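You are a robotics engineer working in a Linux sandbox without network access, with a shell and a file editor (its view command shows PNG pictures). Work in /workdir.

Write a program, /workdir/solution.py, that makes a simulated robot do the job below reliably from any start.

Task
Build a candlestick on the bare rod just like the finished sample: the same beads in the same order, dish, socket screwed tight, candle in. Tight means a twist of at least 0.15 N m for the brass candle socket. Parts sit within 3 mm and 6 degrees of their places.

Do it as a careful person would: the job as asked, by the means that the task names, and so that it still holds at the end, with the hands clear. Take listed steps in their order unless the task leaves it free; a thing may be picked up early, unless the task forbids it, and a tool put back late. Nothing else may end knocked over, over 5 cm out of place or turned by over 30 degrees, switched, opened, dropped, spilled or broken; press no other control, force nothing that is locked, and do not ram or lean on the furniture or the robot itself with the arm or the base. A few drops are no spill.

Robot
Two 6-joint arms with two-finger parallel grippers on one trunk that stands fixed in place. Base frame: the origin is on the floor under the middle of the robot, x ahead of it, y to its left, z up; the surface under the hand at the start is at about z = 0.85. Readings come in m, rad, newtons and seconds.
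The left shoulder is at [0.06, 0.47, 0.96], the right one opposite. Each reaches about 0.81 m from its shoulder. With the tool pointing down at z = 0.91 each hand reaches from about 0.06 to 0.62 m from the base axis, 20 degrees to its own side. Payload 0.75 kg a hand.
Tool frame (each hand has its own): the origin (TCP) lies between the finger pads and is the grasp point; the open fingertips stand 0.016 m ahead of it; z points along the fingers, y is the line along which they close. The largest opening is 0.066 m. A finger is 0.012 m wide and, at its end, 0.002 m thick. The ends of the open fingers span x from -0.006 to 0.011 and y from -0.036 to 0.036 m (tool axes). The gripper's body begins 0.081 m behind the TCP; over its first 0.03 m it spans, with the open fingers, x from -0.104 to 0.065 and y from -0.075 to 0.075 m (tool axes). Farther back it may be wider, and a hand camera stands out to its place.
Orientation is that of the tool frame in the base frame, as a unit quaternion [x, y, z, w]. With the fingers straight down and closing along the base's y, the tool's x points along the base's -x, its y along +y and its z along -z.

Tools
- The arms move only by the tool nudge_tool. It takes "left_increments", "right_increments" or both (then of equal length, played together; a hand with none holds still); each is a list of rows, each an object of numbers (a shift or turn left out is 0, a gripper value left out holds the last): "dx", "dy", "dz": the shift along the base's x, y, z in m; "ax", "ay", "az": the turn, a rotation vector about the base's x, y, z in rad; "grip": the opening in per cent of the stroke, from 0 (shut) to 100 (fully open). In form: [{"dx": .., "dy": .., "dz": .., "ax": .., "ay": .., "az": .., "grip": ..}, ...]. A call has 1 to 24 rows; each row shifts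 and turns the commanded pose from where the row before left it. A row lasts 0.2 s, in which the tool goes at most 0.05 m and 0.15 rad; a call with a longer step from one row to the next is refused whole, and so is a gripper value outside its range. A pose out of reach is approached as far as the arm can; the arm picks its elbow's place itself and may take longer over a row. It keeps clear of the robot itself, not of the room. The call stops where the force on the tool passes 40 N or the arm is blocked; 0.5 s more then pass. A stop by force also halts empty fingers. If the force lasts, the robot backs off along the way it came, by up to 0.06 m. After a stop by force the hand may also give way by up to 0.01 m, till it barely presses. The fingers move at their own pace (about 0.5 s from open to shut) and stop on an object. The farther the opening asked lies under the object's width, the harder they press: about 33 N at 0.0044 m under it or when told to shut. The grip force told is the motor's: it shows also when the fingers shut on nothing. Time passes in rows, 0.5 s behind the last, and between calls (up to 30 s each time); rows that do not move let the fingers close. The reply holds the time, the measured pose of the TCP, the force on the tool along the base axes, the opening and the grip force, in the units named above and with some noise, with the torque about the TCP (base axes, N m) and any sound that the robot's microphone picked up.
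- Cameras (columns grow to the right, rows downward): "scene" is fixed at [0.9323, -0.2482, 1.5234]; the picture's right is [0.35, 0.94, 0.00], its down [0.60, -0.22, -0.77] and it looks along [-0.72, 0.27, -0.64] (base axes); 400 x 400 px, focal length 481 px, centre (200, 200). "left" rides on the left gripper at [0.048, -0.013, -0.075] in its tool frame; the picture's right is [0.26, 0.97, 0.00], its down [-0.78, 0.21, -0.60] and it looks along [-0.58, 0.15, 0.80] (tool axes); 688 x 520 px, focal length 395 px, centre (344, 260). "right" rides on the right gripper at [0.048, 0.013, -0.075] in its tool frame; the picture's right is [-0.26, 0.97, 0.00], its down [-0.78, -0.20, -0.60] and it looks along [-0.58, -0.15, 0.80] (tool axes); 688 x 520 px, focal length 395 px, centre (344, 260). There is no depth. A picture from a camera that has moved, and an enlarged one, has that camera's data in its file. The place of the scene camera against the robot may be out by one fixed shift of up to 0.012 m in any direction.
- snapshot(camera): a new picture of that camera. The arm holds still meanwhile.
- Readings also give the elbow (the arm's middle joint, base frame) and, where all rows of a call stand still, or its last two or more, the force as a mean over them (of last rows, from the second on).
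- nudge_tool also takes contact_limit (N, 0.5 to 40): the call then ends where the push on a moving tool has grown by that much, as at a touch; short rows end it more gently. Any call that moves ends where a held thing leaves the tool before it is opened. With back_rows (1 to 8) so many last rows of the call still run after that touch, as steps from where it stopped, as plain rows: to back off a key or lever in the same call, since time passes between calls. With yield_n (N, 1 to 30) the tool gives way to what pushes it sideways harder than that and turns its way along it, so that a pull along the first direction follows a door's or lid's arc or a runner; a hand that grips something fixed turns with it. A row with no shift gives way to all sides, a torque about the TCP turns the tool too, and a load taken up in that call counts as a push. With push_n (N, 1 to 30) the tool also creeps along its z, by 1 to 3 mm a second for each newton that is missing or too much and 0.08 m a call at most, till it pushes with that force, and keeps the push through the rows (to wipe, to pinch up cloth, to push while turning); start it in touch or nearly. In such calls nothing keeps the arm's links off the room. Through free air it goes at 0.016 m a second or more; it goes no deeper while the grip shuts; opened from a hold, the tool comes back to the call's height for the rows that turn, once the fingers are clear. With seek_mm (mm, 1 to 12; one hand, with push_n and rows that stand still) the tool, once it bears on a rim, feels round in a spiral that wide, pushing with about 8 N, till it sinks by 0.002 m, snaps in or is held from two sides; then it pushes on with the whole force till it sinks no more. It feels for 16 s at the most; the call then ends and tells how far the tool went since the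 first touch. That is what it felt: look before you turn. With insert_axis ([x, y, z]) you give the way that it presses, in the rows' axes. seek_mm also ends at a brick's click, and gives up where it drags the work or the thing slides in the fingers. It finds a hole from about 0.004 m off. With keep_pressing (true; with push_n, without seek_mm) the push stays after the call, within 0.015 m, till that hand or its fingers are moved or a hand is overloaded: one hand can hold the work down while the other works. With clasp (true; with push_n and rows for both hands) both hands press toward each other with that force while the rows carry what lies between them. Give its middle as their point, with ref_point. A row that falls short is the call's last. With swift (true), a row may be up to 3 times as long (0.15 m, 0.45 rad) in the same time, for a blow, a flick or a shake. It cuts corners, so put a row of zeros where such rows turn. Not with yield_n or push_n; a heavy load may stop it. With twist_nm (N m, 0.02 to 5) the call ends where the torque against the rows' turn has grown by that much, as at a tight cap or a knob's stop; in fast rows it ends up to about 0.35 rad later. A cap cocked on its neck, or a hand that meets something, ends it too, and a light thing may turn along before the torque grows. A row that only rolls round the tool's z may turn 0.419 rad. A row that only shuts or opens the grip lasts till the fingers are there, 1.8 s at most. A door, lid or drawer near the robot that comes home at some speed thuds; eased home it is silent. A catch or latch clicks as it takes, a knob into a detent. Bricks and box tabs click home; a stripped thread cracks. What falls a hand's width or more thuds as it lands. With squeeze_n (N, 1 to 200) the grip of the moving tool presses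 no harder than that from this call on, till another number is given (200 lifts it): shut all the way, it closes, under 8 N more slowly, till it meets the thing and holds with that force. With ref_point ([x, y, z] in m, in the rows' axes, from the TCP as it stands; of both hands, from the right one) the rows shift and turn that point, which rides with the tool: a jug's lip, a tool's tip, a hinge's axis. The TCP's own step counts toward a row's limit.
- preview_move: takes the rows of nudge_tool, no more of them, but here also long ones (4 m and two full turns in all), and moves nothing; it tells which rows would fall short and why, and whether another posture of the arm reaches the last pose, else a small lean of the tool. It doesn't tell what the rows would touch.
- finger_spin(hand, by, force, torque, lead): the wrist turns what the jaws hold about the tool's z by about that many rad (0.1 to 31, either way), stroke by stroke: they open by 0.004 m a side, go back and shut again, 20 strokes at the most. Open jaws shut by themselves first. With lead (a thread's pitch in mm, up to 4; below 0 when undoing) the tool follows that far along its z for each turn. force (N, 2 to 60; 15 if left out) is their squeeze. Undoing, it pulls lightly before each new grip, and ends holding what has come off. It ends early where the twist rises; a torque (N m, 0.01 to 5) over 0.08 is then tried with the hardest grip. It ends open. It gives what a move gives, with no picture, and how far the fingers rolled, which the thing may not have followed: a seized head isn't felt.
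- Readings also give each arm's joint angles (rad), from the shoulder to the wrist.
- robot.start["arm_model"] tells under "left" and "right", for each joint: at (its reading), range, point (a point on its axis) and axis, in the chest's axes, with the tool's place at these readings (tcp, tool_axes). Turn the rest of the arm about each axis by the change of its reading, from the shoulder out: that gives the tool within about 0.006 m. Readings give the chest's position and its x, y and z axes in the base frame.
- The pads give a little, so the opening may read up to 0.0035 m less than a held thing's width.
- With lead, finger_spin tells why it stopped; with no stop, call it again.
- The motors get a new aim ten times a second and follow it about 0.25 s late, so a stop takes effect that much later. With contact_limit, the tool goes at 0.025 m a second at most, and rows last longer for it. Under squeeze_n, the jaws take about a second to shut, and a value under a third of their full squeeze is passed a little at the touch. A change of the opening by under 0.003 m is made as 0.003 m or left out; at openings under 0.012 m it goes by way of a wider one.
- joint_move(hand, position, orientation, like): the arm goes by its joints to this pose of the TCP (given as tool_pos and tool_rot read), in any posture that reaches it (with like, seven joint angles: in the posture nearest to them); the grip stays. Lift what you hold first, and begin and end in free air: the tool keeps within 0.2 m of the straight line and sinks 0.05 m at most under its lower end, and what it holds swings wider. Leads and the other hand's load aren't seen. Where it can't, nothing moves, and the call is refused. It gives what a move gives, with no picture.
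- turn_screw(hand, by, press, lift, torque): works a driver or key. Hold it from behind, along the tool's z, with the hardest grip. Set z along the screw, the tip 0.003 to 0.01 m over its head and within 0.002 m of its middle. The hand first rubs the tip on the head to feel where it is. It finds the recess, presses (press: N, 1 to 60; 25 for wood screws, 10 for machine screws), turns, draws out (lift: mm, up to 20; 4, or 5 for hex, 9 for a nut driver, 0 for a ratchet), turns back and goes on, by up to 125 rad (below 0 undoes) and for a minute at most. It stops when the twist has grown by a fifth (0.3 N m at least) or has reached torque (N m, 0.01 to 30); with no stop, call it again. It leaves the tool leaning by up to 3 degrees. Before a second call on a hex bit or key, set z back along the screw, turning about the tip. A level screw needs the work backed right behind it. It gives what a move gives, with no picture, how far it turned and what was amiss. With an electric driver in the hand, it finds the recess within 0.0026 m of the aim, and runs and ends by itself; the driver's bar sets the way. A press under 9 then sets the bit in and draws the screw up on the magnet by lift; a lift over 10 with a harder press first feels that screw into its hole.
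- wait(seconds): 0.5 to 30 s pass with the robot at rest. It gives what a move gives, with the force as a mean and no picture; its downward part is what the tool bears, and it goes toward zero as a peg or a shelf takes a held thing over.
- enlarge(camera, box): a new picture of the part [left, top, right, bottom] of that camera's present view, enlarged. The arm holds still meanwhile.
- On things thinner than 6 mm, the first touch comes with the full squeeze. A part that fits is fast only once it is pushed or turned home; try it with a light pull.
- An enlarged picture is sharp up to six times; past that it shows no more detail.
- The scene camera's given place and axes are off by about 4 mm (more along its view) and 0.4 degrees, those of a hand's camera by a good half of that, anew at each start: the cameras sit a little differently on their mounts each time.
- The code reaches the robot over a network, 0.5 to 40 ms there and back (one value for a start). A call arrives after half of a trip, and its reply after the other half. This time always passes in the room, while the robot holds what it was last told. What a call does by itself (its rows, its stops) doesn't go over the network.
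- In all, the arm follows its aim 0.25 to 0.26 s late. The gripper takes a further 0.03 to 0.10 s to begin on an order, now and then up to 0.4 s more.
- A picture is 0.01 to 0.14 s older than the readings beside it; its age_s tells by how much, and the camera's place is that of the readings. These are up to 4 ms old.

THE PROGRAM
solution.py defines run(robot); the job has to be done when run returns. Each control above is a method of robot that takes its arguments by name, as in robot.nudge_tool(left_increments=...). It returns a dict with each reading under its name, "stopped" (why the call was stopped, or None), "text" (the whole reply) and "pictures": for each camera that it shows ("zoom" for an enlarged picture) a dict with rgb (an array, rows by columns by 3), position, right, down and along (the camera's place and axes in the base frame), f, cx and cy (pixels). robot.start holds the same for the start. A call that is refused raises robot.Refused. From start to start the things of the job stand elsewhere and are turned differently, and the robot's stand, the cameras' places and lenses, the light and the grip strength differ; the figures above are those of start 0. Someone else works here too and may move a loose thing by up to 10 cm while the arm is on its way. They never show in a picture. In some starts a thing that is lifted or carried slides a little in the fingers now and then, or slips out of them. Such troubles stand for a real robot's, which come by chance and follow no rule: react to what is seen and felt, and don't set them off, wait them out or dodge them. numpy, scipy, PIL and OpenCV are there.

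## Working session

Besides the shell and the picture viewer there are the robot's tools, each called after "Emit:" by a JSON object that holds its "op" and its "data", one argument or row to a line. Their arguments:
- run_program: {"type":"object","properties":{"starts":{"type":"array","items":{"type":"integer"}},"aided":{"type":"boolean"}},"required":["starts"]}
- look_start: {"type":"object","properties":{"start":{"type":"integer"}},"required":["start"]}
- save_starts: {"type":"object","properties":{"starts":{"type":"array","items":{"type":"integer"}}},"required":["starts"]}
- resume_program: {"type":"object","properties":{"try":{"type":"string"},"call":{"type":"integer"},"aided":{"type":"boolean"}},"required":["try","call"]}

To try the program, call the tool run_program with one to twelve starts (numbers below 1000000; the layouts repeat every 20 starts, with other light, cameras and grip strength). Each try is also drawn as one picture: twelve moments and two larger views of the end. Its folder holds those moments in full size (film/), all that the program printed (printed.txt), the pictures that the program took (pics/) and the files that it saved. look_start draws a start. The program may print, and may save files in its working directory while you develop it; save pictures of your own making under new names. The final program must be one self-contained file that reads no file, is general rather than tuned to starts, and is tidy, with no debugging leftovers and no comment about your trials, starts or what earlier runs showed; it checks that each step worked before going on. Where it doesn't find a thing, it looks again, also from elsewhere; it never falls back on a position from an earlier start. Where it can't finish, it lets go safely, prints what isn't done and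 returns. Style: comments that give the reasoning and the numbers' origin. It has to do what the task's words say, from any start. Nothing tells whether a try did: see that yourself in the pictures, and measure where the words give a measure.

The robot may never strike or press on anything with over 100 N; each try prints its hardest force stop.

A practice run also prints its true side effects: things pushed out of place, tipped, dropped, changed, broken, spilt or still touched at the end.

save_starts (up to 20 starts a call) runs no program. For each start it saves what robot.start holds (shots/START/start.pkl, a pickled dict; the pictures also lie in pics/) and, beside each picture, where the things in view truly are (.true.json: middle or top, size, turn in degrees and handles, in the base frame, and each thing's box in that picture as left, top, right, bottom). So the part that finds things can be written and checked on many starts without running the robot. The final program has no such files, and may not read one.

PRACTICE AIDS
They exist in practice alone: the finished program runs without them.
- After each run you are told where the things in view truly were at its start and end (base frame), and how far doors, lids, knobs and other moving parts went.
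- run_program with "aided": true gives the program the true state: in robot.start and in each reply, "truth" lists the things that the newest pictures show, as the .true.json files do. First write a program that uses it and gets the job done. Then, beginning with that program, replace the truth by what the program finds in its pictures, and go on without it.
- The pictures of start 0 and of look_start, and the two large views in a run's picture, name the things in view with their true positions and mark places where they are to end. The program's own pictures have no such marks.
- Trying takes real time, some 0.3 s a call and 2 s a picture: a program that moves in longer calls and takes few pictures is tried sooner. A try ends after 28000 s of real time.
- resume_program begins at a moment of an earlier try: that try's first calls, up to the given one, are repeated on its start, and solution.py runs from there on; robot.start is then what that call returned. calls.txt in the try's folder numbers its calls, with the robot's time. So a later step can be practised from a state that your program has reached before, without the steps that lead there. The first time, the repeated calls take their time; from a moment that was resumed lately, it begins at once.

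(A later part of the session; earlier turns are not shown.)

```bash
cd /workdir; wc -l src/*.py; cat src/p0_head.py src/p1_parts.py src/p3_arm.py
```

```text
    14 src/p0_head.py
   142 src/p1_parts.py
   281 src/p2_vision.py
   384 src/p3_arm.py
   151 src/p4_plan.py
   479 src/p5_room.py
   837 src/p6_job.py
    15 src/p7_run.py
  2303 total
"""Builds a candlestick like the sample: beads, dish, socket screwed tight, candle.

1. The fixed camera finds the things on the table, by colour and by their fitted outlines.
2. The arms' readings are off by more than a bead's hole allows. So each hand looks at the
   beads from several postures, and the errors of both arms and all cameras are solved for.
3. A hand camera reads the order of the beads from the sample.
4. Each part is looked at again, picked up, measured in the fingers against the rod's tip,
   lowered on, and then seen to sit in its place.
5. One hand holds the foot down while the other screws the socket on in strokes, till the
   wrist's readings prove the twist.

A step that fails is begun anew from a fresh look, with the part wherever it has got to.
Lengths are in m, angles in rad and forces in N, unless said otherwise.
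"""
import collections
import contextlib
import functools
import itertools

import cv2
import numpy as np
from scipy.spatial.transform import Rotation

MM = 0.001
UP = np.array([0.0, 0.0, 1.0])
TABLE = 0.85                    # the surface's height, from the robot's description
HANDS = ("left", "right")


class Setback(Exception):
    """A step didn't work out; it is to be tried anew after a fresh look."""


class Lost(Setback):
    """The candlestick isn't where it was last seen."""


class GiveUp(Exception):
    """The job can't be finished."""


# ----------------------------------------------------------------------------------------
# The parts: all are solids of revolution. Sizes in mm, measured in close-up pictures.
# ----------------------------------------------------------------------------------------

class Shape:
    """A convex solid of revolution whose origin is the middle of its axis."""

    def __init__(self, profile, rings=(), grip=None, wall=None, side=0):
        profile = np.array(profile, float) * MM
        self.height = profile[:, 1].max()
        self.radius = profile[:, 0].max()
        self.profile = profile - [0, self.height / 2]
        # Sharp circles inside the outline: radius, height, face (1 top, -1 bottom, 0 side), is a hole.
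        self.rings = [(r * MM, z * MM - self.height / 2, face, hole) for r, z, face, hole in rings]
        # Height over its bottom at which the fingers take it.
        self.grip = self.height / 2 if grip is None else grip * MM
        # They close on the whole of it, or on its wall at their left (1) or right (-1) side.
        self.width, self.side = wall * MM if side else 2 * self.radius, side
        self.aside = side * (self.radius - self.width / 2)
        self.reversible = np.allclose(self.profile[::-1] * [1, -1], self.profile)

    def rest(self, axis):
        """The height of its middle when it lies on the table with this axis."""
        return TABLE + np.max(self.profile @ [flat(axis), -axis[2]])


def rounded(radius, height, bulge, reach=90.0):
    """Profile whose side is an elliptic arc that stands out by `bulge`."""
    a = np.radians(np.linspace(-reach, reach, 17))
    return np.c_[radius - bulge * (1 - np.cos(a)), height / 2 * (1 + np.sin(a) / np.sin(a[-1]))]


def bead(profile, grip=None):
    top = max(z for _, z in profile)
    return Shape(profile, [(3.6, top, 1, True), (3.6, 0, -1, True)], grip)


BALL = bead(rounded(15.5, 26, 14.7, 60.4))
RING = bead(rounded(24.45, 15, 6.9, 85))
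DISH = [(27.4, 0), (27.85, 0.5), (27.85, 8.2)], [(3.5, 3, 1, False), (24.3, 8.2, 1, False), (27.85, 8.2, 0, False)]
# Taken by its wall, with one fingertip just over its floor, the dish needs less room.
DISH_BY_WALL = [Shape(*DISH, grip=10.8, wall=3.5, side=side) for side in (1, -1)]
SHAPES = {
    "teal": bead([(24.2, 0), (24.95, 0.7), (24.95, 8.9), (12.9, 20)], grip=4.5),
    "yellow": BALL, "green": BALL, "blue": BALL,
    "purple": RING, "red": RING,
    "pink": bead([(15.9, 0), (16.9, 1), (16.9, 20), (15.9, 21)]),
    "black": bead([(22.3, 0), (23.4, 1.1), (23.4, 10.9), (22.3, 12)]),
    "orange": bead([(11.9, 0), (22, 5.9), (22, 14.1), (11.9, 20)]),
    "dish": Shape(*DISH),
    "socket": Shape([(8.5, 0), (13.55, 6.2), (13.75, 30)],
                    [(10.9, 28.8, 1, True), (13.75, 30, 0, False), (13.55, 6.2, 0, False)], grip=18),
    "candle": Shape([(8.2, 0), (10.45, 2.3), (10.45, 68), (7.8, 76.3), (2.5, 80)], grip=40),
    "foot": Shape([(51.5, 0), (51.9, 2), (51.9, 14.9), (50.5, 17), (30, 22), (10, 24)]),
    "cup": Shape([(26, 0), (38.5, 83)]),
    "block": Shape([(30, 0), (30, 24)]),
}
BEADS = ("teal", "green", "blue", "purple", "red", "pink", "orange", "yellow", "black")
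GREY = ("black", "foot")

# Colour of each kind once the table is balanced to white: ranges of hue (degrees),
# saturation and brightness, as they appear in sun and shade.
COLOURS = {
    "teal": ((160, 190), (0.22, 1), (0.12, 2)),
    "yellow": ((37, 56), (0.42, 1), (0.45, 2)),
    "green": ((90, 135), (0.2, 1), (0.12, 2)),
    "blue": ((212, 238), (0.28, 1), (0.15, 2)),
    "purple": ((248, 285), (0.18, 1), (0.15, 2)),
    "red": ((-6, 8), (0.35, 1), (0.25, 2)),
    "pink": ((-38, -11), (0.18, 1), (0.3, 2)),
    "orange": ((10, 23.5), (0.45, 1), (0.45, 2)),
    "black": (None, (0, 0.14), (0.1, 0.52)),
    "dish": ((185, 250), (0.04, 0.2), (0.2, 0.9)),
    "foot": (None, (0, 0.28), (0.2, 0.85)),
    "socket": ((30, 50), (0.55, 1), (0.12, 2)),
    "rod": ((30, 52), (0.45, 1), (0.15, 2)),
    "far rod": ((30, 60), (0.15, 1), (0.15, 2)),        # two pixels wide, it blends with what is behind
    "candle": ((33, 62), (0.09, 0.33), (0.45, 2)),
    "cup": ((22, 34), (0.3, 0.8), (0.15, 0.95)),
    "block": ((28, 38), (0.33, 0.55), (0.35, 1.0)),
}


def grid(xs, ys, zs):
    return np.array(list(itertools.product(xs, ys, zs)), float)


def unit(v):
    v = np.asarray(v, float)
    return v / np.maximum(np.linalg.norm(v, axis=-1, keepdims=True), 1e-12)


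def turn(rotvec):
    return Rotation.from_rotvec(rotvec).as_matrix()


def rotvec(R):
    return Rotation.from_matrix(R).as_rotvec()


def across(axis):
    """Two unit vectors at right angles to the axis and to each other."""
    e = unit(np.cross(axis, [1, 0, 0] if abs(axis[0]) < 0.9 else [0, 1, 0]))
    return e, np.cross(axis, e)


def angle(a, b):
    return float(np.arccos(np.clip(unit(a) @ unit(b), -1, 1)))


def flat(v):
    """Length of a vector's horizontal part."""
    return float(np.hypot(v[0], v[1]))


# ----------------------------------------------------------------------------------------
# The arms: geometry, the errors of their readings, and moving against joint friction.
# ----------------------------------------------------------------------------------------

TIP = 0.016                     # the fingertips stand this far ahead of the TCP
OPEN = 0.066
ROW = ("dx", "dy", "dz", "ax", "ay", "az")
JOINTS = [0, 1, 3, 4, 5, 6]     # of the seven readings, the third is a dummy
# The hands' cameras in the tool's frame: the described places, to a tenth of a millimetre.
CAMERA_PLACE = {"left": np.array([0.0477, -0.0125, -0.0749]), "right": np.array([0.0477, 0.0125, -0.0749])}
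# Half the width of each joint's dead band (rad), measured by moving it to and fro.
DEAD_BAND = np.array([2.5, 18, 8, 3, 4, 3]) * 0.001
# How far each joint rests below its command (rad per N m of the arm's own weight), and how
# stiffly it presses (N m per rad); both from commands set against readings.
SAG = np.array([0, 3.3, 1.3, 8, 5, 0]) * 0.001
STIFFNESS = np.array([70, 165, 240, 18, 58, 12])


def about(axis, a):
    """Rotation matrices about y (1) or z (2), for an array of angles."""
    i, j = (axis + 1) % 3, (axis + 2) % 3
    R = np.zeros(np.shape(a) + (3, 3))
    R[..., axis, axis] = 1
    R[..., i, i] = R[..., j, j] = np.cos(a)
    R[..., j, i] = np.sin(a)
    R[..., i, j] = -np.sin(a)
    return R


def tool_axes(yaw, tilt):
    """Fingers down and closing level, then tipped by `tilt` toward the heading `yaw`."""
    return about(2, yaw) @ about(1, np.pi - np.asarray(tilt))


def wrap(a):
    return (a + np.pi) % (2 * np.pi) - np.pi


def picture_axes(picture):
    return Rotation.from_matrix(np.c_[picture["right"], picture["down"], picture["along"]]).as_matrix()


def finger_bodies(width):
    """Each finger as two convex bodies (tool frame): from its tip to its knee, and on to its root.

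    The corners are fitted to the fingers' outlines in the hands' pictures.
    """
    bodies = []
    for side in (-1, 1):
        tip = [(x, y, TIP) for x in (-0.001, 0.0093) for y in (0, 0.002)]
        knee = [(x, y, -0.040) for x in (-0.022, 0.027) for y in (0.002, 0.025)]
        root = [(x, y, z) for y in (0.002, 0.028)
                for x, z in ((-0.027, -0.055), (0.036, -0.046), (0.036, -0.060), (-0.02, -0.081), (0.02, -0.081))]
        for body in (tip + knee, knee + root):
            bodies.append((np.array(body) + [0, width / 2, 0]) * [1, side, 1])
    return bodies


class Arm:
    """One arm. Its joint angles q are: heading, upper arm's lean, elbow, roll, pitch, roll.

    "Read" poses are those that the motors tell; p and R are the true ones, in the frame in
    which the table is level at TABLE.
    """

    # How large the errors tend to be: joint offsets (6, rad), give under weight (4, rad per
    # N m), the camera's turn (3, rad), the shoulder's shift (3, m), the camera's shift (3, m).
    SPREAD = 0.001 * np.array([20, 8, 12, 40, 20, 40, 0.3, 1.5, 2, 5, 4, 4, 2, 3, 3, 2, 2, 2, 2])

    def __init__(self, robot, name):
        self.robot, self.name, self.other = robot, name, None
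        start, model = robot.start, robot.start["arm_model"][name]
        chest = np.array(start["chest position"])
        points = np.array(model["point"])[JOINTS] + chest
        tcp = np.array(model["tcp"]) + chest
        self.shoulder = points[1]
        self.links = np.linalg.norm([points[2] - points[1], points[4] - points[2], tcp - points[4]], axis=1)
        q = self.joints_for(tcp, np.array(model["tool_axes"]).T)[0]
        self.signs = np.sign(np.sum(self.jacobian(q)[3:].T * np.array(model["axis"])[JOINTS], axis=1))
        self.zero = q - self.signs * np.array(model["at"])[JOINTS]
        self.limits = np.sort(self.zero[:, None] + self.signs[:, None] * np.array(model["range"])[JOINTS])

        picture = start["pictures"][name]
        R = Rotation.from_quat(start[name + "_tool_rot"]).as_matrix()
        self.white = white_of(picture["rgb"])
        self.camera_axes = R.T @ picture_axes(picture)
        # The TCP's reading and the camera's place differ by a fixed bias of a millimetre or so.
        self.bias = start[name + "_tool_pos"] - (picture["position"] - R @ CAMERA_PLACE[name])
        self.errors, self.calibrated = np.zeros(len(self.SPREAD)), False
        self.lead = np.zeros(6)         # where each joint's command lies in its dead band
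        self.readings = 1
        self.load = None                # the Thing in the fingers, in the tool's frame
        self.push = 0.0                 # the force with which it is to press down
        self.note(start)
        # The commanded pose can't be read. It follows the rows exactly, and where it began
        # is averaged from the places at which the joints come to rest.
        self.command, self.rests = self.pose_for(self.q + self.strain(self.q)), 1
        self.open_view = self.view_of(picture)

    # --- geometry

    def chain(self, q):
        """Elbow, wrist, TCP, and the frames after the forearm, its roll, and at the tool."""
        q = np.asarray(q)
        heading = about(2, q[..., 0])
        elbow = self.shoulder + self.links[0] * (heading @ about(1, q[..., 1]))[..., 2]
        forearm = heading @ about(1, q[..., 1] + q[..., 2])
        wrist = elbow + self.links[1] * forearm[..., 2]
        rolled = forearm @ about(2, q[..., 3])
        R = rolled @ about(1, q[..., 4]) @ about(2, q[..., 5])
        return elbow, wrist, wrist + self.links[2] * R[..., 2], forearm, rolled, R

    def pose_for(self, q):
        chain = self.chain(q)
        return chain[2], chain[5]

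    def jacobian(self, q):
        elbow, wrist, p, forearm, rolled, R = self.chain(q)
        axes = np.array([UP, forearm[:, 1], forearm[:, 1], forearm[:, 2], rolled[:, 1], R[:, 2]])
        return np.vstack([np.cross(axes, p - [self.shoulder, self.shoulder, elbow, wrist, wrist, wrist]).T, axes.T])

    def joints_for(self, p, R):
        """Joint angles (elbow up) for a pose, and the length by which the arm could still stretch."""
        a, b, c = self.links
        d = p - c * R[..., 2] - self.shoulder
        far = np.linalg.norm(d, axis=-1)
        heading = np.arctan2(d[..., 1], d[..., 0])
        bend = np.arccos(np.clip((far ** 2 - a * a - b * b) / (2 * a * b), -1, 1))
        lean = np.arccos(d[..., 2] / far) - np.arctan2(b * np.sin(bend), a + b * np.cos(bend))
        W = np.swapaxes(about(2, heading) @ about(1, lean + bend), -1, -2) @ R
        return np.stack([heading, lean, bend, np.arctan2(W[..., 1, 2], W[..., 0, 2]),
                         np.arccos(np.clip(W[..., 2, 2], -1, 1)),
                         np.arctan2(W[..., 2, 1], -W[..., 2, 0])], axis=-1), a + b - far

    def weight(self, q):
        """The torque of the arm's own weight about each joint."""
        elbow, wrist, _, forearm, rolled, R = self.chain(q)
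        # The links as point masses (kg), as usual for an arm of this size.
        upper = (0.8, 0.3 * self.shoulder + 0.7 * elbow)
        lower = (0.7, (elbow + wrist) / 2)
        hand = (0.9, wrist + 0.08 * R[..., 2] - 0.015 * R[..., 0])
        torques = [sum(np.sum(np.cross(at - pivot, -9.81 * mass * UP) * axis, -1) for mass, at in masses)
                   for pivot, axis, masses in ((self.shoulder, forearm[..., 1], (upper, lower, hand)),
                                               (elbow, forearm[..., 1], (lower, hand)),
                                               (wrist, forearm[..., 2], (hand,)),
                                               (wrist, rolled[..., 1], (hand,)))]
        return np.stack([0 * torques[0], *torques, 0 * torques[0]], -1)

    def joint_errors(self, q, errors):
        """True minus read joint angles: a fixed offset, and a give in step with the weight's torque."""
        return errors[:6] + self.weight(q) * np.r_[0, errors[6:10], 0]

    def strain(self, q):
        """How far the commands have to lie off these joint angles to bear the arm and to push."""
        return -SAG * self.weight(q) - self.push * self.jacobian(q)[2] / STIFFNESS

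    def true_pose(self, p, R, errors=None):
        """Where the tool truly is when it is read at p, R."""
        errors = self.errors if errors is None else errors
        q = self.joints_for(p, R)[0]
        (p0, R0), (p1, R1) = self.pose_for(q), self.pose_for(q + self.joint_errors(q, errors))
        return p + p1 - p0 + errors[13:16], R1 @ np.swapaxes(R0, -1, -2) @ R

    def read_joints(self, p, R):
        """The joint readings at which the tool is truly at p, R."""
        true = self.joints_for(p - self.errors[13:16], R)[0]
        return true - self.joint_errors(true - self.joint_errors(true, self.errors), self.errors)

    def camera_pose(self, p, R, errors=None):
        """The camera's true place and axes when the tool is read at p, R."""
        errors = self.errors if errors is None else errors
        p, R = self.true_pose(p, R, errors)
        return p + R @ (CAMERA_PLACE[self.name] + errors[16:]), R @ turn(errors[10:13]) @ self.camera_axes

    # --- readings and pictures

    def note(self, reply):
        n = self.name
        self.q = self.zero + self.signs * np.array(reply[n + "_joint angles"])[JOINTS]
        self.width = reply[n + "_gripper_width"]
        self.force = np.array(reply.get(n + "_mean force", reply[n + "_ft_force"]))  #DEV
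        self.twist = reply[n + "_wrist_torque"][2]      # what resists a clockwise turn
        # The joints tell the tool's orientation with less noise than its own reading has,
        # once their zeros have been averaged from many readings.
        p = reply[n + "_tool_pos"] - self.bias
        self.readings += 1
        drift = wrap(self.joints_for(p, Rotation.from_quat(reply[n + "_tool_rot"]).as_matrix())[0] - self.q)
        self.zero += drift / min(self.readings, 30)
        self.set_read(p, self.pose_for(self.q + drift / min(self.readings, 30))[1])
        return reply

    def set_read(self, p, R):
        self.read = p, R
        self.p, self.R = self.true_pose(p, R)

    def pose(self):
        """The tool's present place, yaw and tilt."""
        yaw = self.facing(self.p, np.arctan2(-self.R[0, 1], self.R[1, 1]))
        return np.r_[self.p, yaw, np.arctan2(self.R[:2, 2] @ [np.cos(yaw), np.sin(yaw)], -self.R[2, 2])]

    def heading(self, places):
        """The direction in which these places lie from the shoulder."""
        return np.arctan2(places[..., 1] - self.shoulder[1], places[..., 0] - self.shoulder[0])

    def facing(self, place, yaw):
        """The same yaw, counted so that the wrist is turned by under half a turn."""
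        return self.heading(place) + wrap(yaw - self.heading(place))

    def grip_tilt(self):
        """The tilt at which the load is upright."""
        return np.arctan2(-self.load.axis[0], -self.load.axis[2])

    def view_of(self, picture):
        R = picture_axes(picture) @ self.camera_axes.T
        self.set_read(picture["position"] - R @ CAMERA_PLACE[self.name], R)
        view = View(picture, self, self.read)
        for body in finger_bodies(self.width):
            view.block(self.p + body @ self.R.T, view.f * 0.009)
        view.keep()
        return view

    def look(self):
        """A picture, once the arm has come to rest: pictures are a little older than readings."""
        self.rest()
        return self.view_of(self.robot.snapshot(camera=self.name)["pictures"][self.name])

    def would_see(self, poses, points):
        """From each pose, which points the camera would see past the open fingers, and how far off."""
        R = tool_axes(poses[:, 3], poses[:, 4])
        local = (points - poses[:, None, :3]) @ R - CAMERA_PLACE[self.name]
        local = local @ self.camera_axes
        pixels = self.open_view.centre + self.open_view.f * local[..., :2] / np.maximum(local[..., 2:], 0.001)
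        # 25 px from the fingers and the picture's edge leave room for a part and for errors.
        free = cv2.erode(self.open_view.kept, np.ones((51, 51)), borderValue=0)
        return pick(free, np.clip(pixels, -9, 9000)) > 0.5, np.linalg.norm(local, axis=2)

    def bodies(self):
        """The arm as convex bodies, for what it hides from the other cameras."""
        boxes = [grid((-0.036, 0.036), (-0.075, 0.075), (-0.081, -0.12)),
                 grid((-0.104, 0.065), (-0.03, 0.03), (-0.07, -0.15))]
        elbow, wrist = self.chain(self.q)[:2]
        cube = grid(*[(-0.035, 0.035)] * 3)
        links = [np.vstack([a + cube, b + cube]) for a, b in ((elbow, wrist), (wrist, (wrist + self.p) / 2))]
        return [self.p + body @ self.R.T for body in finger_bodies(self.width) + boxes] + links

    # --- moving

    def send(self, rows, **options):
        try:
            reply = self.note(self.robot.nudge_tool(**{self.name + "_increments": rows}, **options))
        except self.robot.Refused as refusal:
            raise Setback(str(refusal))
        if reply["stopped"]:            # the robot then takes both measured poses as its commands
            for arm in (self, self.other):
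                arm.note(reply)
                arm.command, arm.rests, arm.push, arm.lead = arm.read, 2, 0.0, np.zeros(6)
            raise Setback(reply["stopped"])
        for row in rows:
            step = np.array([row.get(key, 0) for key in ROW])
            self.command = self.command[0] + step[:3], turn(step[3:]) @ self.command[1]

    def steer(self, changes):
        """Takes the joints' commands through these changes from where they are, a row or more each."""
        p, R = self.pose_for(self.joints_for(*self.command)[0] + np.vstack([np.zeros(6), changes]))
        rows = []
        for shift, twist in zip(np.diff(p, axis=0), rotvec(R[1:] @ np.swapaxes(R[:-1], 1, 2))):
            n = int(max(np.linalg.norm(shift) / 0.048, np.linalg.norm(twist) / 0.145)) + 1
            rows += [dict(zip(ROW, (np.r_[shift, twist] / n).tolist()))] * n
        for i in range(0, len(rows), 24):
            self.send(rows[i:i + 24])

    def press(self, force):
        """Changes the force with which the tool presses on what it rests on.

        The shoulder does the pushing, once its command has crossed its dead band.
        """
        before, self.push = self.strain(self.q) + self.lead, force
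        self.lead[1] = DEAD_BAND[1]
        self.steer(np.arange(1, 5)[:, None] / 4 * (self.strain(self.q) + self.lead - before))

    def rest(self, seconds=0.5):
        self.note(self.robot.wait(seconds=seconds))

    def grip(self, width, **options):
        self.send([{"grip": float(np.clip(100 * width / OPEN, 0, 100))}], **options)

    def follow(self, changes, least, bound=False):
        """Takes the joints through these changes from their present angles, one row each.

        A joint stays put till its command has crossed its dead band, so the command leads
        by that much, wherever the joint is to go farther than `least`. A `bound` hand goes
        as the thing in its fingers lets it, so its readings tell nothing of the bands.
        """
        start = self.q.copy()
        lead, turning_point, commands = self.lead.copy(), np.zeros(6), [self.lead.copy()]
        for change, ahead in zip(changes, np.vstack([changes[1:], changes[-1:]])):
            way = np.sign(ahead - turning_point) * (np.abs(ahead - turning_point) > least)
            lead = np.where(way != 0, way * DEAD_BAND, lead)
            turning_point = np.where(way != 0, ahead, turning_point)
            commands.append(change + lead)
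        strains = [self.strain(start + change) - self.strain(start) for change in changes]
        self.steer(np.array(commands[1:]) - commands[0] + strains)
        if bound:
            self.lead = lead
            return
        # A joint that slid has its command at the band's edge; one that didn't is short of it.
        moved = self.q - start
        slid = (np.abs(changes).max(axis=0) > 0.03) | (moved * lead > 0.002 * DEAD_BAND)
        short = np.clip(commands[-1] - moved, -0.9 * DEAD_BAND, 0.9 * DEAD_BAND)
        self.lead = np.where(slid, np.sign(lead) * DEAD_BAND, short)
        if slid[1] and slid[2] and np.abs(changes[-1, :5]).max() > 0.1:
            self.rests += 1
            (p, R), count = self.command, min(self.rests, 15)
            p1, R1 = self.pose_for(self.joints_for(*self.read)[0] + self.lead + self.strain(self.q))
            self.command = p + (p1 - p) / count, turn(rotvec(R1 @ R.T) / count) @ R

    def through(self, p, R):
        """Takes the tool through these true poses; a joint isn't troubled for under 0.0015 rad."""
        q = np.unwrap(np.vstack([self.joints_for(*self.read)[0], self.read_joints(p, R)]), axis=0)
        changes = q[1:] - q[0]
        self.follow(changes * (np.abs(changes).max(axis=0) > 0.0015), 0.0015)

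    def straight(self, p, R=None, step=0.02):
        """Moves the tool on a straight line, in rows of about `step`."""
        twist = np.zeros(3) if R is None else rotvec(R @ self.R.T)
        n = int(max(np.linalg.norm(p - self.p) / step, np.linalg.norm(twist) / (5 * step))) + 1
        s = np.arange(1, n + 1)[:, None] / n
        self.through(self.p + s * (p - self.p), turn(s * twist) @ self.R)

    def adjust(self, shift, twist, upright, shoulder=True):
        """A small move, by those joints that make it most surely.

        Taking up a dead band jolts the tool by about a fifth of the band, and a joint's travel
        is good to a sixth, so it can be better to leave a joint alone. `upright` weighs an
        error in height against one to the side; 0.02 rad weigh as much as 1 mm.
        """
        weights = np.array([1, 1, upright, 0.05, 0.05, 0.02])
        J, wanted = self.jacobian(self.q) * weights[:, None], np.r_[shift, twist] * weights
        options_by_cost = []
        for free in itertools.product((0, 1), {0, shoulder}, *[(0, 1)] * 4):
            K = J * free
            change = np.linalg.solve(K.T @ K + np.diag(np.sum(J ** 2, axis=0)) / 400, K.T @ wanted)
            doubt = free * (np.abs(np.sign(change) * DEAD_BAND - self.lead) / 10 + np.abs(change) / 6 + 0.0003)
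            options_by_cost.append((np.sum((J @ change - wanted) ** 2) + np.sum((J * doubt) ** 2), change))
        change = min(options_by_cost, key=lambda option: option[0])[1]
        self.glide(change, np.linalg.norm(shift))

    def glide(self, change, length):
        """Changes the joint angles evenly, at 15 mm a second."""
        n = int(length / 0.003) + 2
        self.follow(np.arange(1, n + 1)[:, None] / n * change, 0.0002)

    def sink(self, distance):
        """Lowers the tool by the shoulder alone. At the rod's height that is nearly straight down."""
        self.glide(-distance / self.jacobian(self.q)[2, 1] * np.eye(6)[1], abs(distance))

    def line_up(self, p, R, near=0.0008, tries=6):
        """Brings the tool to where the shoulder alone will take it down through p."""
        for _ in range(tries):
            arc = self.jacobian(self.q)[:3, 1]
            shift = p - self.p - (p - self.p)[2] * arc / arc[2]
            if flat(shift) < near:
                break
            self.adjust(shift, rotvec(R @ self.R.T), upright=0.25, shoulder=False)

    def settle(self, p, R, near=0.001, height=0.002, level=0.015, tries=5):
        """Corrects what a move has left over, till the tool is this near its aim."""
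        for _ in range(tries):
            shift, twist = p - self.p, rotvec(R @ self.R.T)
            if flat(shift) < near and abs(shift[2]) < height and flat(twist) < level:
                break
            self.adjust(shift, twist, upright=near / height)


def box_around(picture, t, R, points):
    """The box of a camera's view, in its own proportions, that holds these points."""
    size = np.array(picture["rgb"].shape[1::-1], float)
    local = (np.reshape(points, (-1, 3)) - t) @ R
    u = [picture["cx"], picture["cy"]] + picture["f"] * local[:, :2] / np.maximum(local[:, 2:], 0.01)
    half = size / 2 * np.clip((np.ptp(u, axis=0) / size).max(), 1 / 6, 1)      # sharp up to six times
    middle = np.clip((u.min(0) + u.max(0)) / 2, half, size - half)
    return np.r_[middle - half, middle + half].round(1).tolist()
```

```bash
cd /workdir; cat src/p4_plan.py
```

```text
# ----------------------------------------------------------------------------------------
# Keeping clear: the room is a list of upright cylinders (x, y, radius, top), the hand a
# cloud of points, the arm's links a row of balls. A pose is (x, y, z, yaw, tilt).
# ----------------------------------------------------------------------------------------

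LINK_RADIUS = 0.045
RANDOM = np.random.default_rng(0)       # for trial ways, so that a second search tries new ones


def hand_points(width):
    """Points over the gripper's surface, some 12 mm apart (tool frame), by its described sizes."""
    points = [grid(np.linspace(-0.036, 0.036, 6), np.linspace(-0.075, 0.075, 11), (-0.081, -0.11)),     # rail
              grid((-0.104, -0.084, -0.064), (-0.025, 0, 0.025), (-0.081, -0.11, -0.14)),               # block
              grid((0.042, 0.065), (-0.025, 0, 0.025), (-0.068, -0.095))]                               # camera
    for body in finger_bodies(width)[::2]:
        for s in (0, 0.15, 0.3, 0.5, 0.75, 1, 1.25):
            corners = body[:4] + s * (body[4:] - body[:4])
            points += [corners, (corners[:2] + corners[2:]) / 2]
    for body in finger_bodies(width)[1::2]:
        points.append(body[4:])
    return np.vstack(points)


def cloud_of(arm, width=None):
    """The hand's points with those of its load."""
    points = hand_points(arm.width if width is None else width)
    return points if arm.load is None else np.vstack([points, arm.load.points()])


def gap_to(points, cylinders):
    """Distance from each set of points (n x m x 3) to the nearest cylinder."""
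    if not len(cylinders):
        return np.full(len(points), 1.0)
    x, y, radius, top = np.array(cylinders, np.float32).T
    points = points.astype(np.float32)[..., None]
    beside = np.hypot(points[..., 0, :] - x, points[..., 1, :] - y) - radius
    above = points[..., 2, :] - top
    gap = np.hypot(np.maximum(beside, 0), np.maximum(above, 0)) + np.minimum(np.maximum(beside, above), 0)
    return gap.min(axis=(1, 2))


def reach_margin(arm, poses):
    """How much reach each pose leaves (m; below 0 there is none), a joint's last 0.1 rad as 0.01 m."""
    poses = np.atleast_2d(poses)
    q, stretch = arm.joints_for(poses[:, :3], tool_axes(poses[:, 3], poses[:, 4]))
    room = np.minimum(q - arm.limits[:, 0], arm.limits[:, 1] - q)[:, [0, 1, 3, 4, 5]].min(axis=1)
    # The wrist must not come near straight, where its two rolls whirl round.
    return np.min([stretch, 0.1 * room + 0.002, 0.1 * (q[:, 4] - 0.3)], axis=0)


def link_balls(arm, q):
    """The middles of the balls that cover forearm and wrist, for each set of joint angles."""
    elbow, wrist, tcp = (point[:, None] for point in arm.chain(q)[:3])
    s = np.linspace(0, 1, 7)[:, None]
    return np.concatenate([elbow + s * (wrist - elbow), wrist + s[1:3] * 1.2 * (tcp - wrist)], axis=1)


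def clearance(arm, poses, cloud, cylinders):
    """The least distance from hand, load and arm to the things on the table, for each pose."""
    poses = np.atleast_2d(poses)
    R = tool_axes(poses[:, 3], poses[:, 4])
    return np.minimum(gap_to(poses[:, None, :3] + cloud @ np.swapaxes(R, 1, 2), cylinders),
                      gap_to(link_balls(arm, arm.joints_for(poses[:, :3], R)[0]), cylinders) - LINK_RADIUS)


def skyline(arm):
    """The upper side of an arm with a tilted hand, as cylinders for the other arm to keep clear of."""
    points = hand_points(arm.width)
    return ([(x, y, 0.008, z) for x, y, z in arm.p + points[points[:, 0] < -0.03] @ arm.R.T]
            + [(x, y, LINK_RADIUS, z + LINK_RADIUS) for x, y, z in link_balls(arm, arm.q[None])[0]])


def between(corners, step):
    """Poses along the legs between corners, the first left out; a radian counts as 0.25 m."""
    poses = []
    for a, b in zip(corners[:-1], corners[1:]):
        n = int(max(np.linalg.norm((b - a)[:3]), 0.25 * np.linalg.norm((b - a)[3:])) / step) + 1
        poses.append(a + np.arange(1, n + 1)[:, None] / n * (b - a))
    return np.vstack(poses)


def find_way(arm, start, goal, cloud, cylinders, floor, least):
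    """The corners of a way that rises to `floor`, crosses and comes down with `least` room; or None."""
    ends = np.array([start, goal])
    end_gaps = clearance(arm, ends, cloud, cylinders)
    end_reach = reach_margin(arm, ends).min()

    def room_on(corners):
        poses = between(corners, 0.012)
        if reach_margin(arm, poses).min() < min(0.008, end_reach - 0.002):
            return 0
        # An end may lie near a thing; from there the room only has to grow with the distance.
        away = np.linalg.norm(poses[:, None, :3] - ends[:, :3], axis=2)
        funnel = (end_gaps - 0.002 + 0.2 * np.maximum(away - 0.012, 0)).min(axis=1)
        gaps = clearance(arm, poses, cloud, cylinders)
        return gaps[gaps < funnel].min(initial=1)

    def length(way):
        return np.linalg.norm(np.diff(way, axis=0) * [1, 1, 1, 0.1, 0.1], axis=1).sum() + 0.02 * len(way)

    def roomiest(ways):
        """The shortest with 25 mm of room, which covers what the arm trails and sags; else the roomiest."""
        best, most = None, least
        for way in sorted(ways, key=length):
            room = room_on(way)
            if room > most:
                best, most = way, room + 0.001
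            if room > 0.025:
                break
        return best

    def raised(pose, z, back=0.0):
        return np.r_[pose[:2] + back * unit((arm.shoulder - pose[:3])[:2]), max(z, pose[2]), pose[3:]]

    def way_up(end):
        if end[2] >= floor:
            return [end]
        ways = [[end, raised(end, floor, back)] for back in (0, 0.04, 0.08)]
        for _ in range(150):
            aside = end + RANDOM.normal(size=5) * [0.04, 0.04, 0, 0.2, 0.1] + RANDOM.uniform(0, 0.06) * np.eye(5)[2]
            ways.append([end, aside, raised(aside, floor, RANDOM.choice([0, 0.05]))])
        return roomiest(ways)

    if np.linalg.norm(goal[:3] - start[:3]) < 0.08 and room_on(ends) > 0.025:
        return [start, goal]
    up, down = way_up(start), way_up(goal)
    if up is None or down is None:
        return None
    a, b = up[-1], down[-1]
    ways = [[a, b]] + [[a, raised(a, z, back), raised(b, z, back), b]
                       for z in floor + np.arange(4) * 0.04 for back in (0, 0.06)]
    for _ in range(200):
        via = raised((a + b) / 2 + RANDOM.normal(size=5) * [0.09, 0.12, 0.06, 0.4, 0.15], floor)
        ways += [[a, via, b], [a, raised(a, via[2], 0.04), via, raised(b, via[2], 0.04), b]]
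    over = roomiest(ways)
    return over and up[:-1] + over + down[-2::-1]


def travel(arm, way, step=0.024):
    """Goes along a way by `step` a row, slower into each corner so that the lagging arm doesn't cut it."""
    poses = []
    for a, b in zip(way[:-1], way[1:]):
        leg = between([a, b], step)
        last = leg[-2] if len(leg) > 1 else a
        if np.abs(b - a).max() > 1e-6:
            poses += [leg[:-1], last + np.array([[0.55], [0.87], [1]]) * (b - last)]
    if poses:
        poses = np.vstack(poses)
        arm.through(poses[:, :3], tool_axes(poses[:, 3], poses[:, 4]))
```

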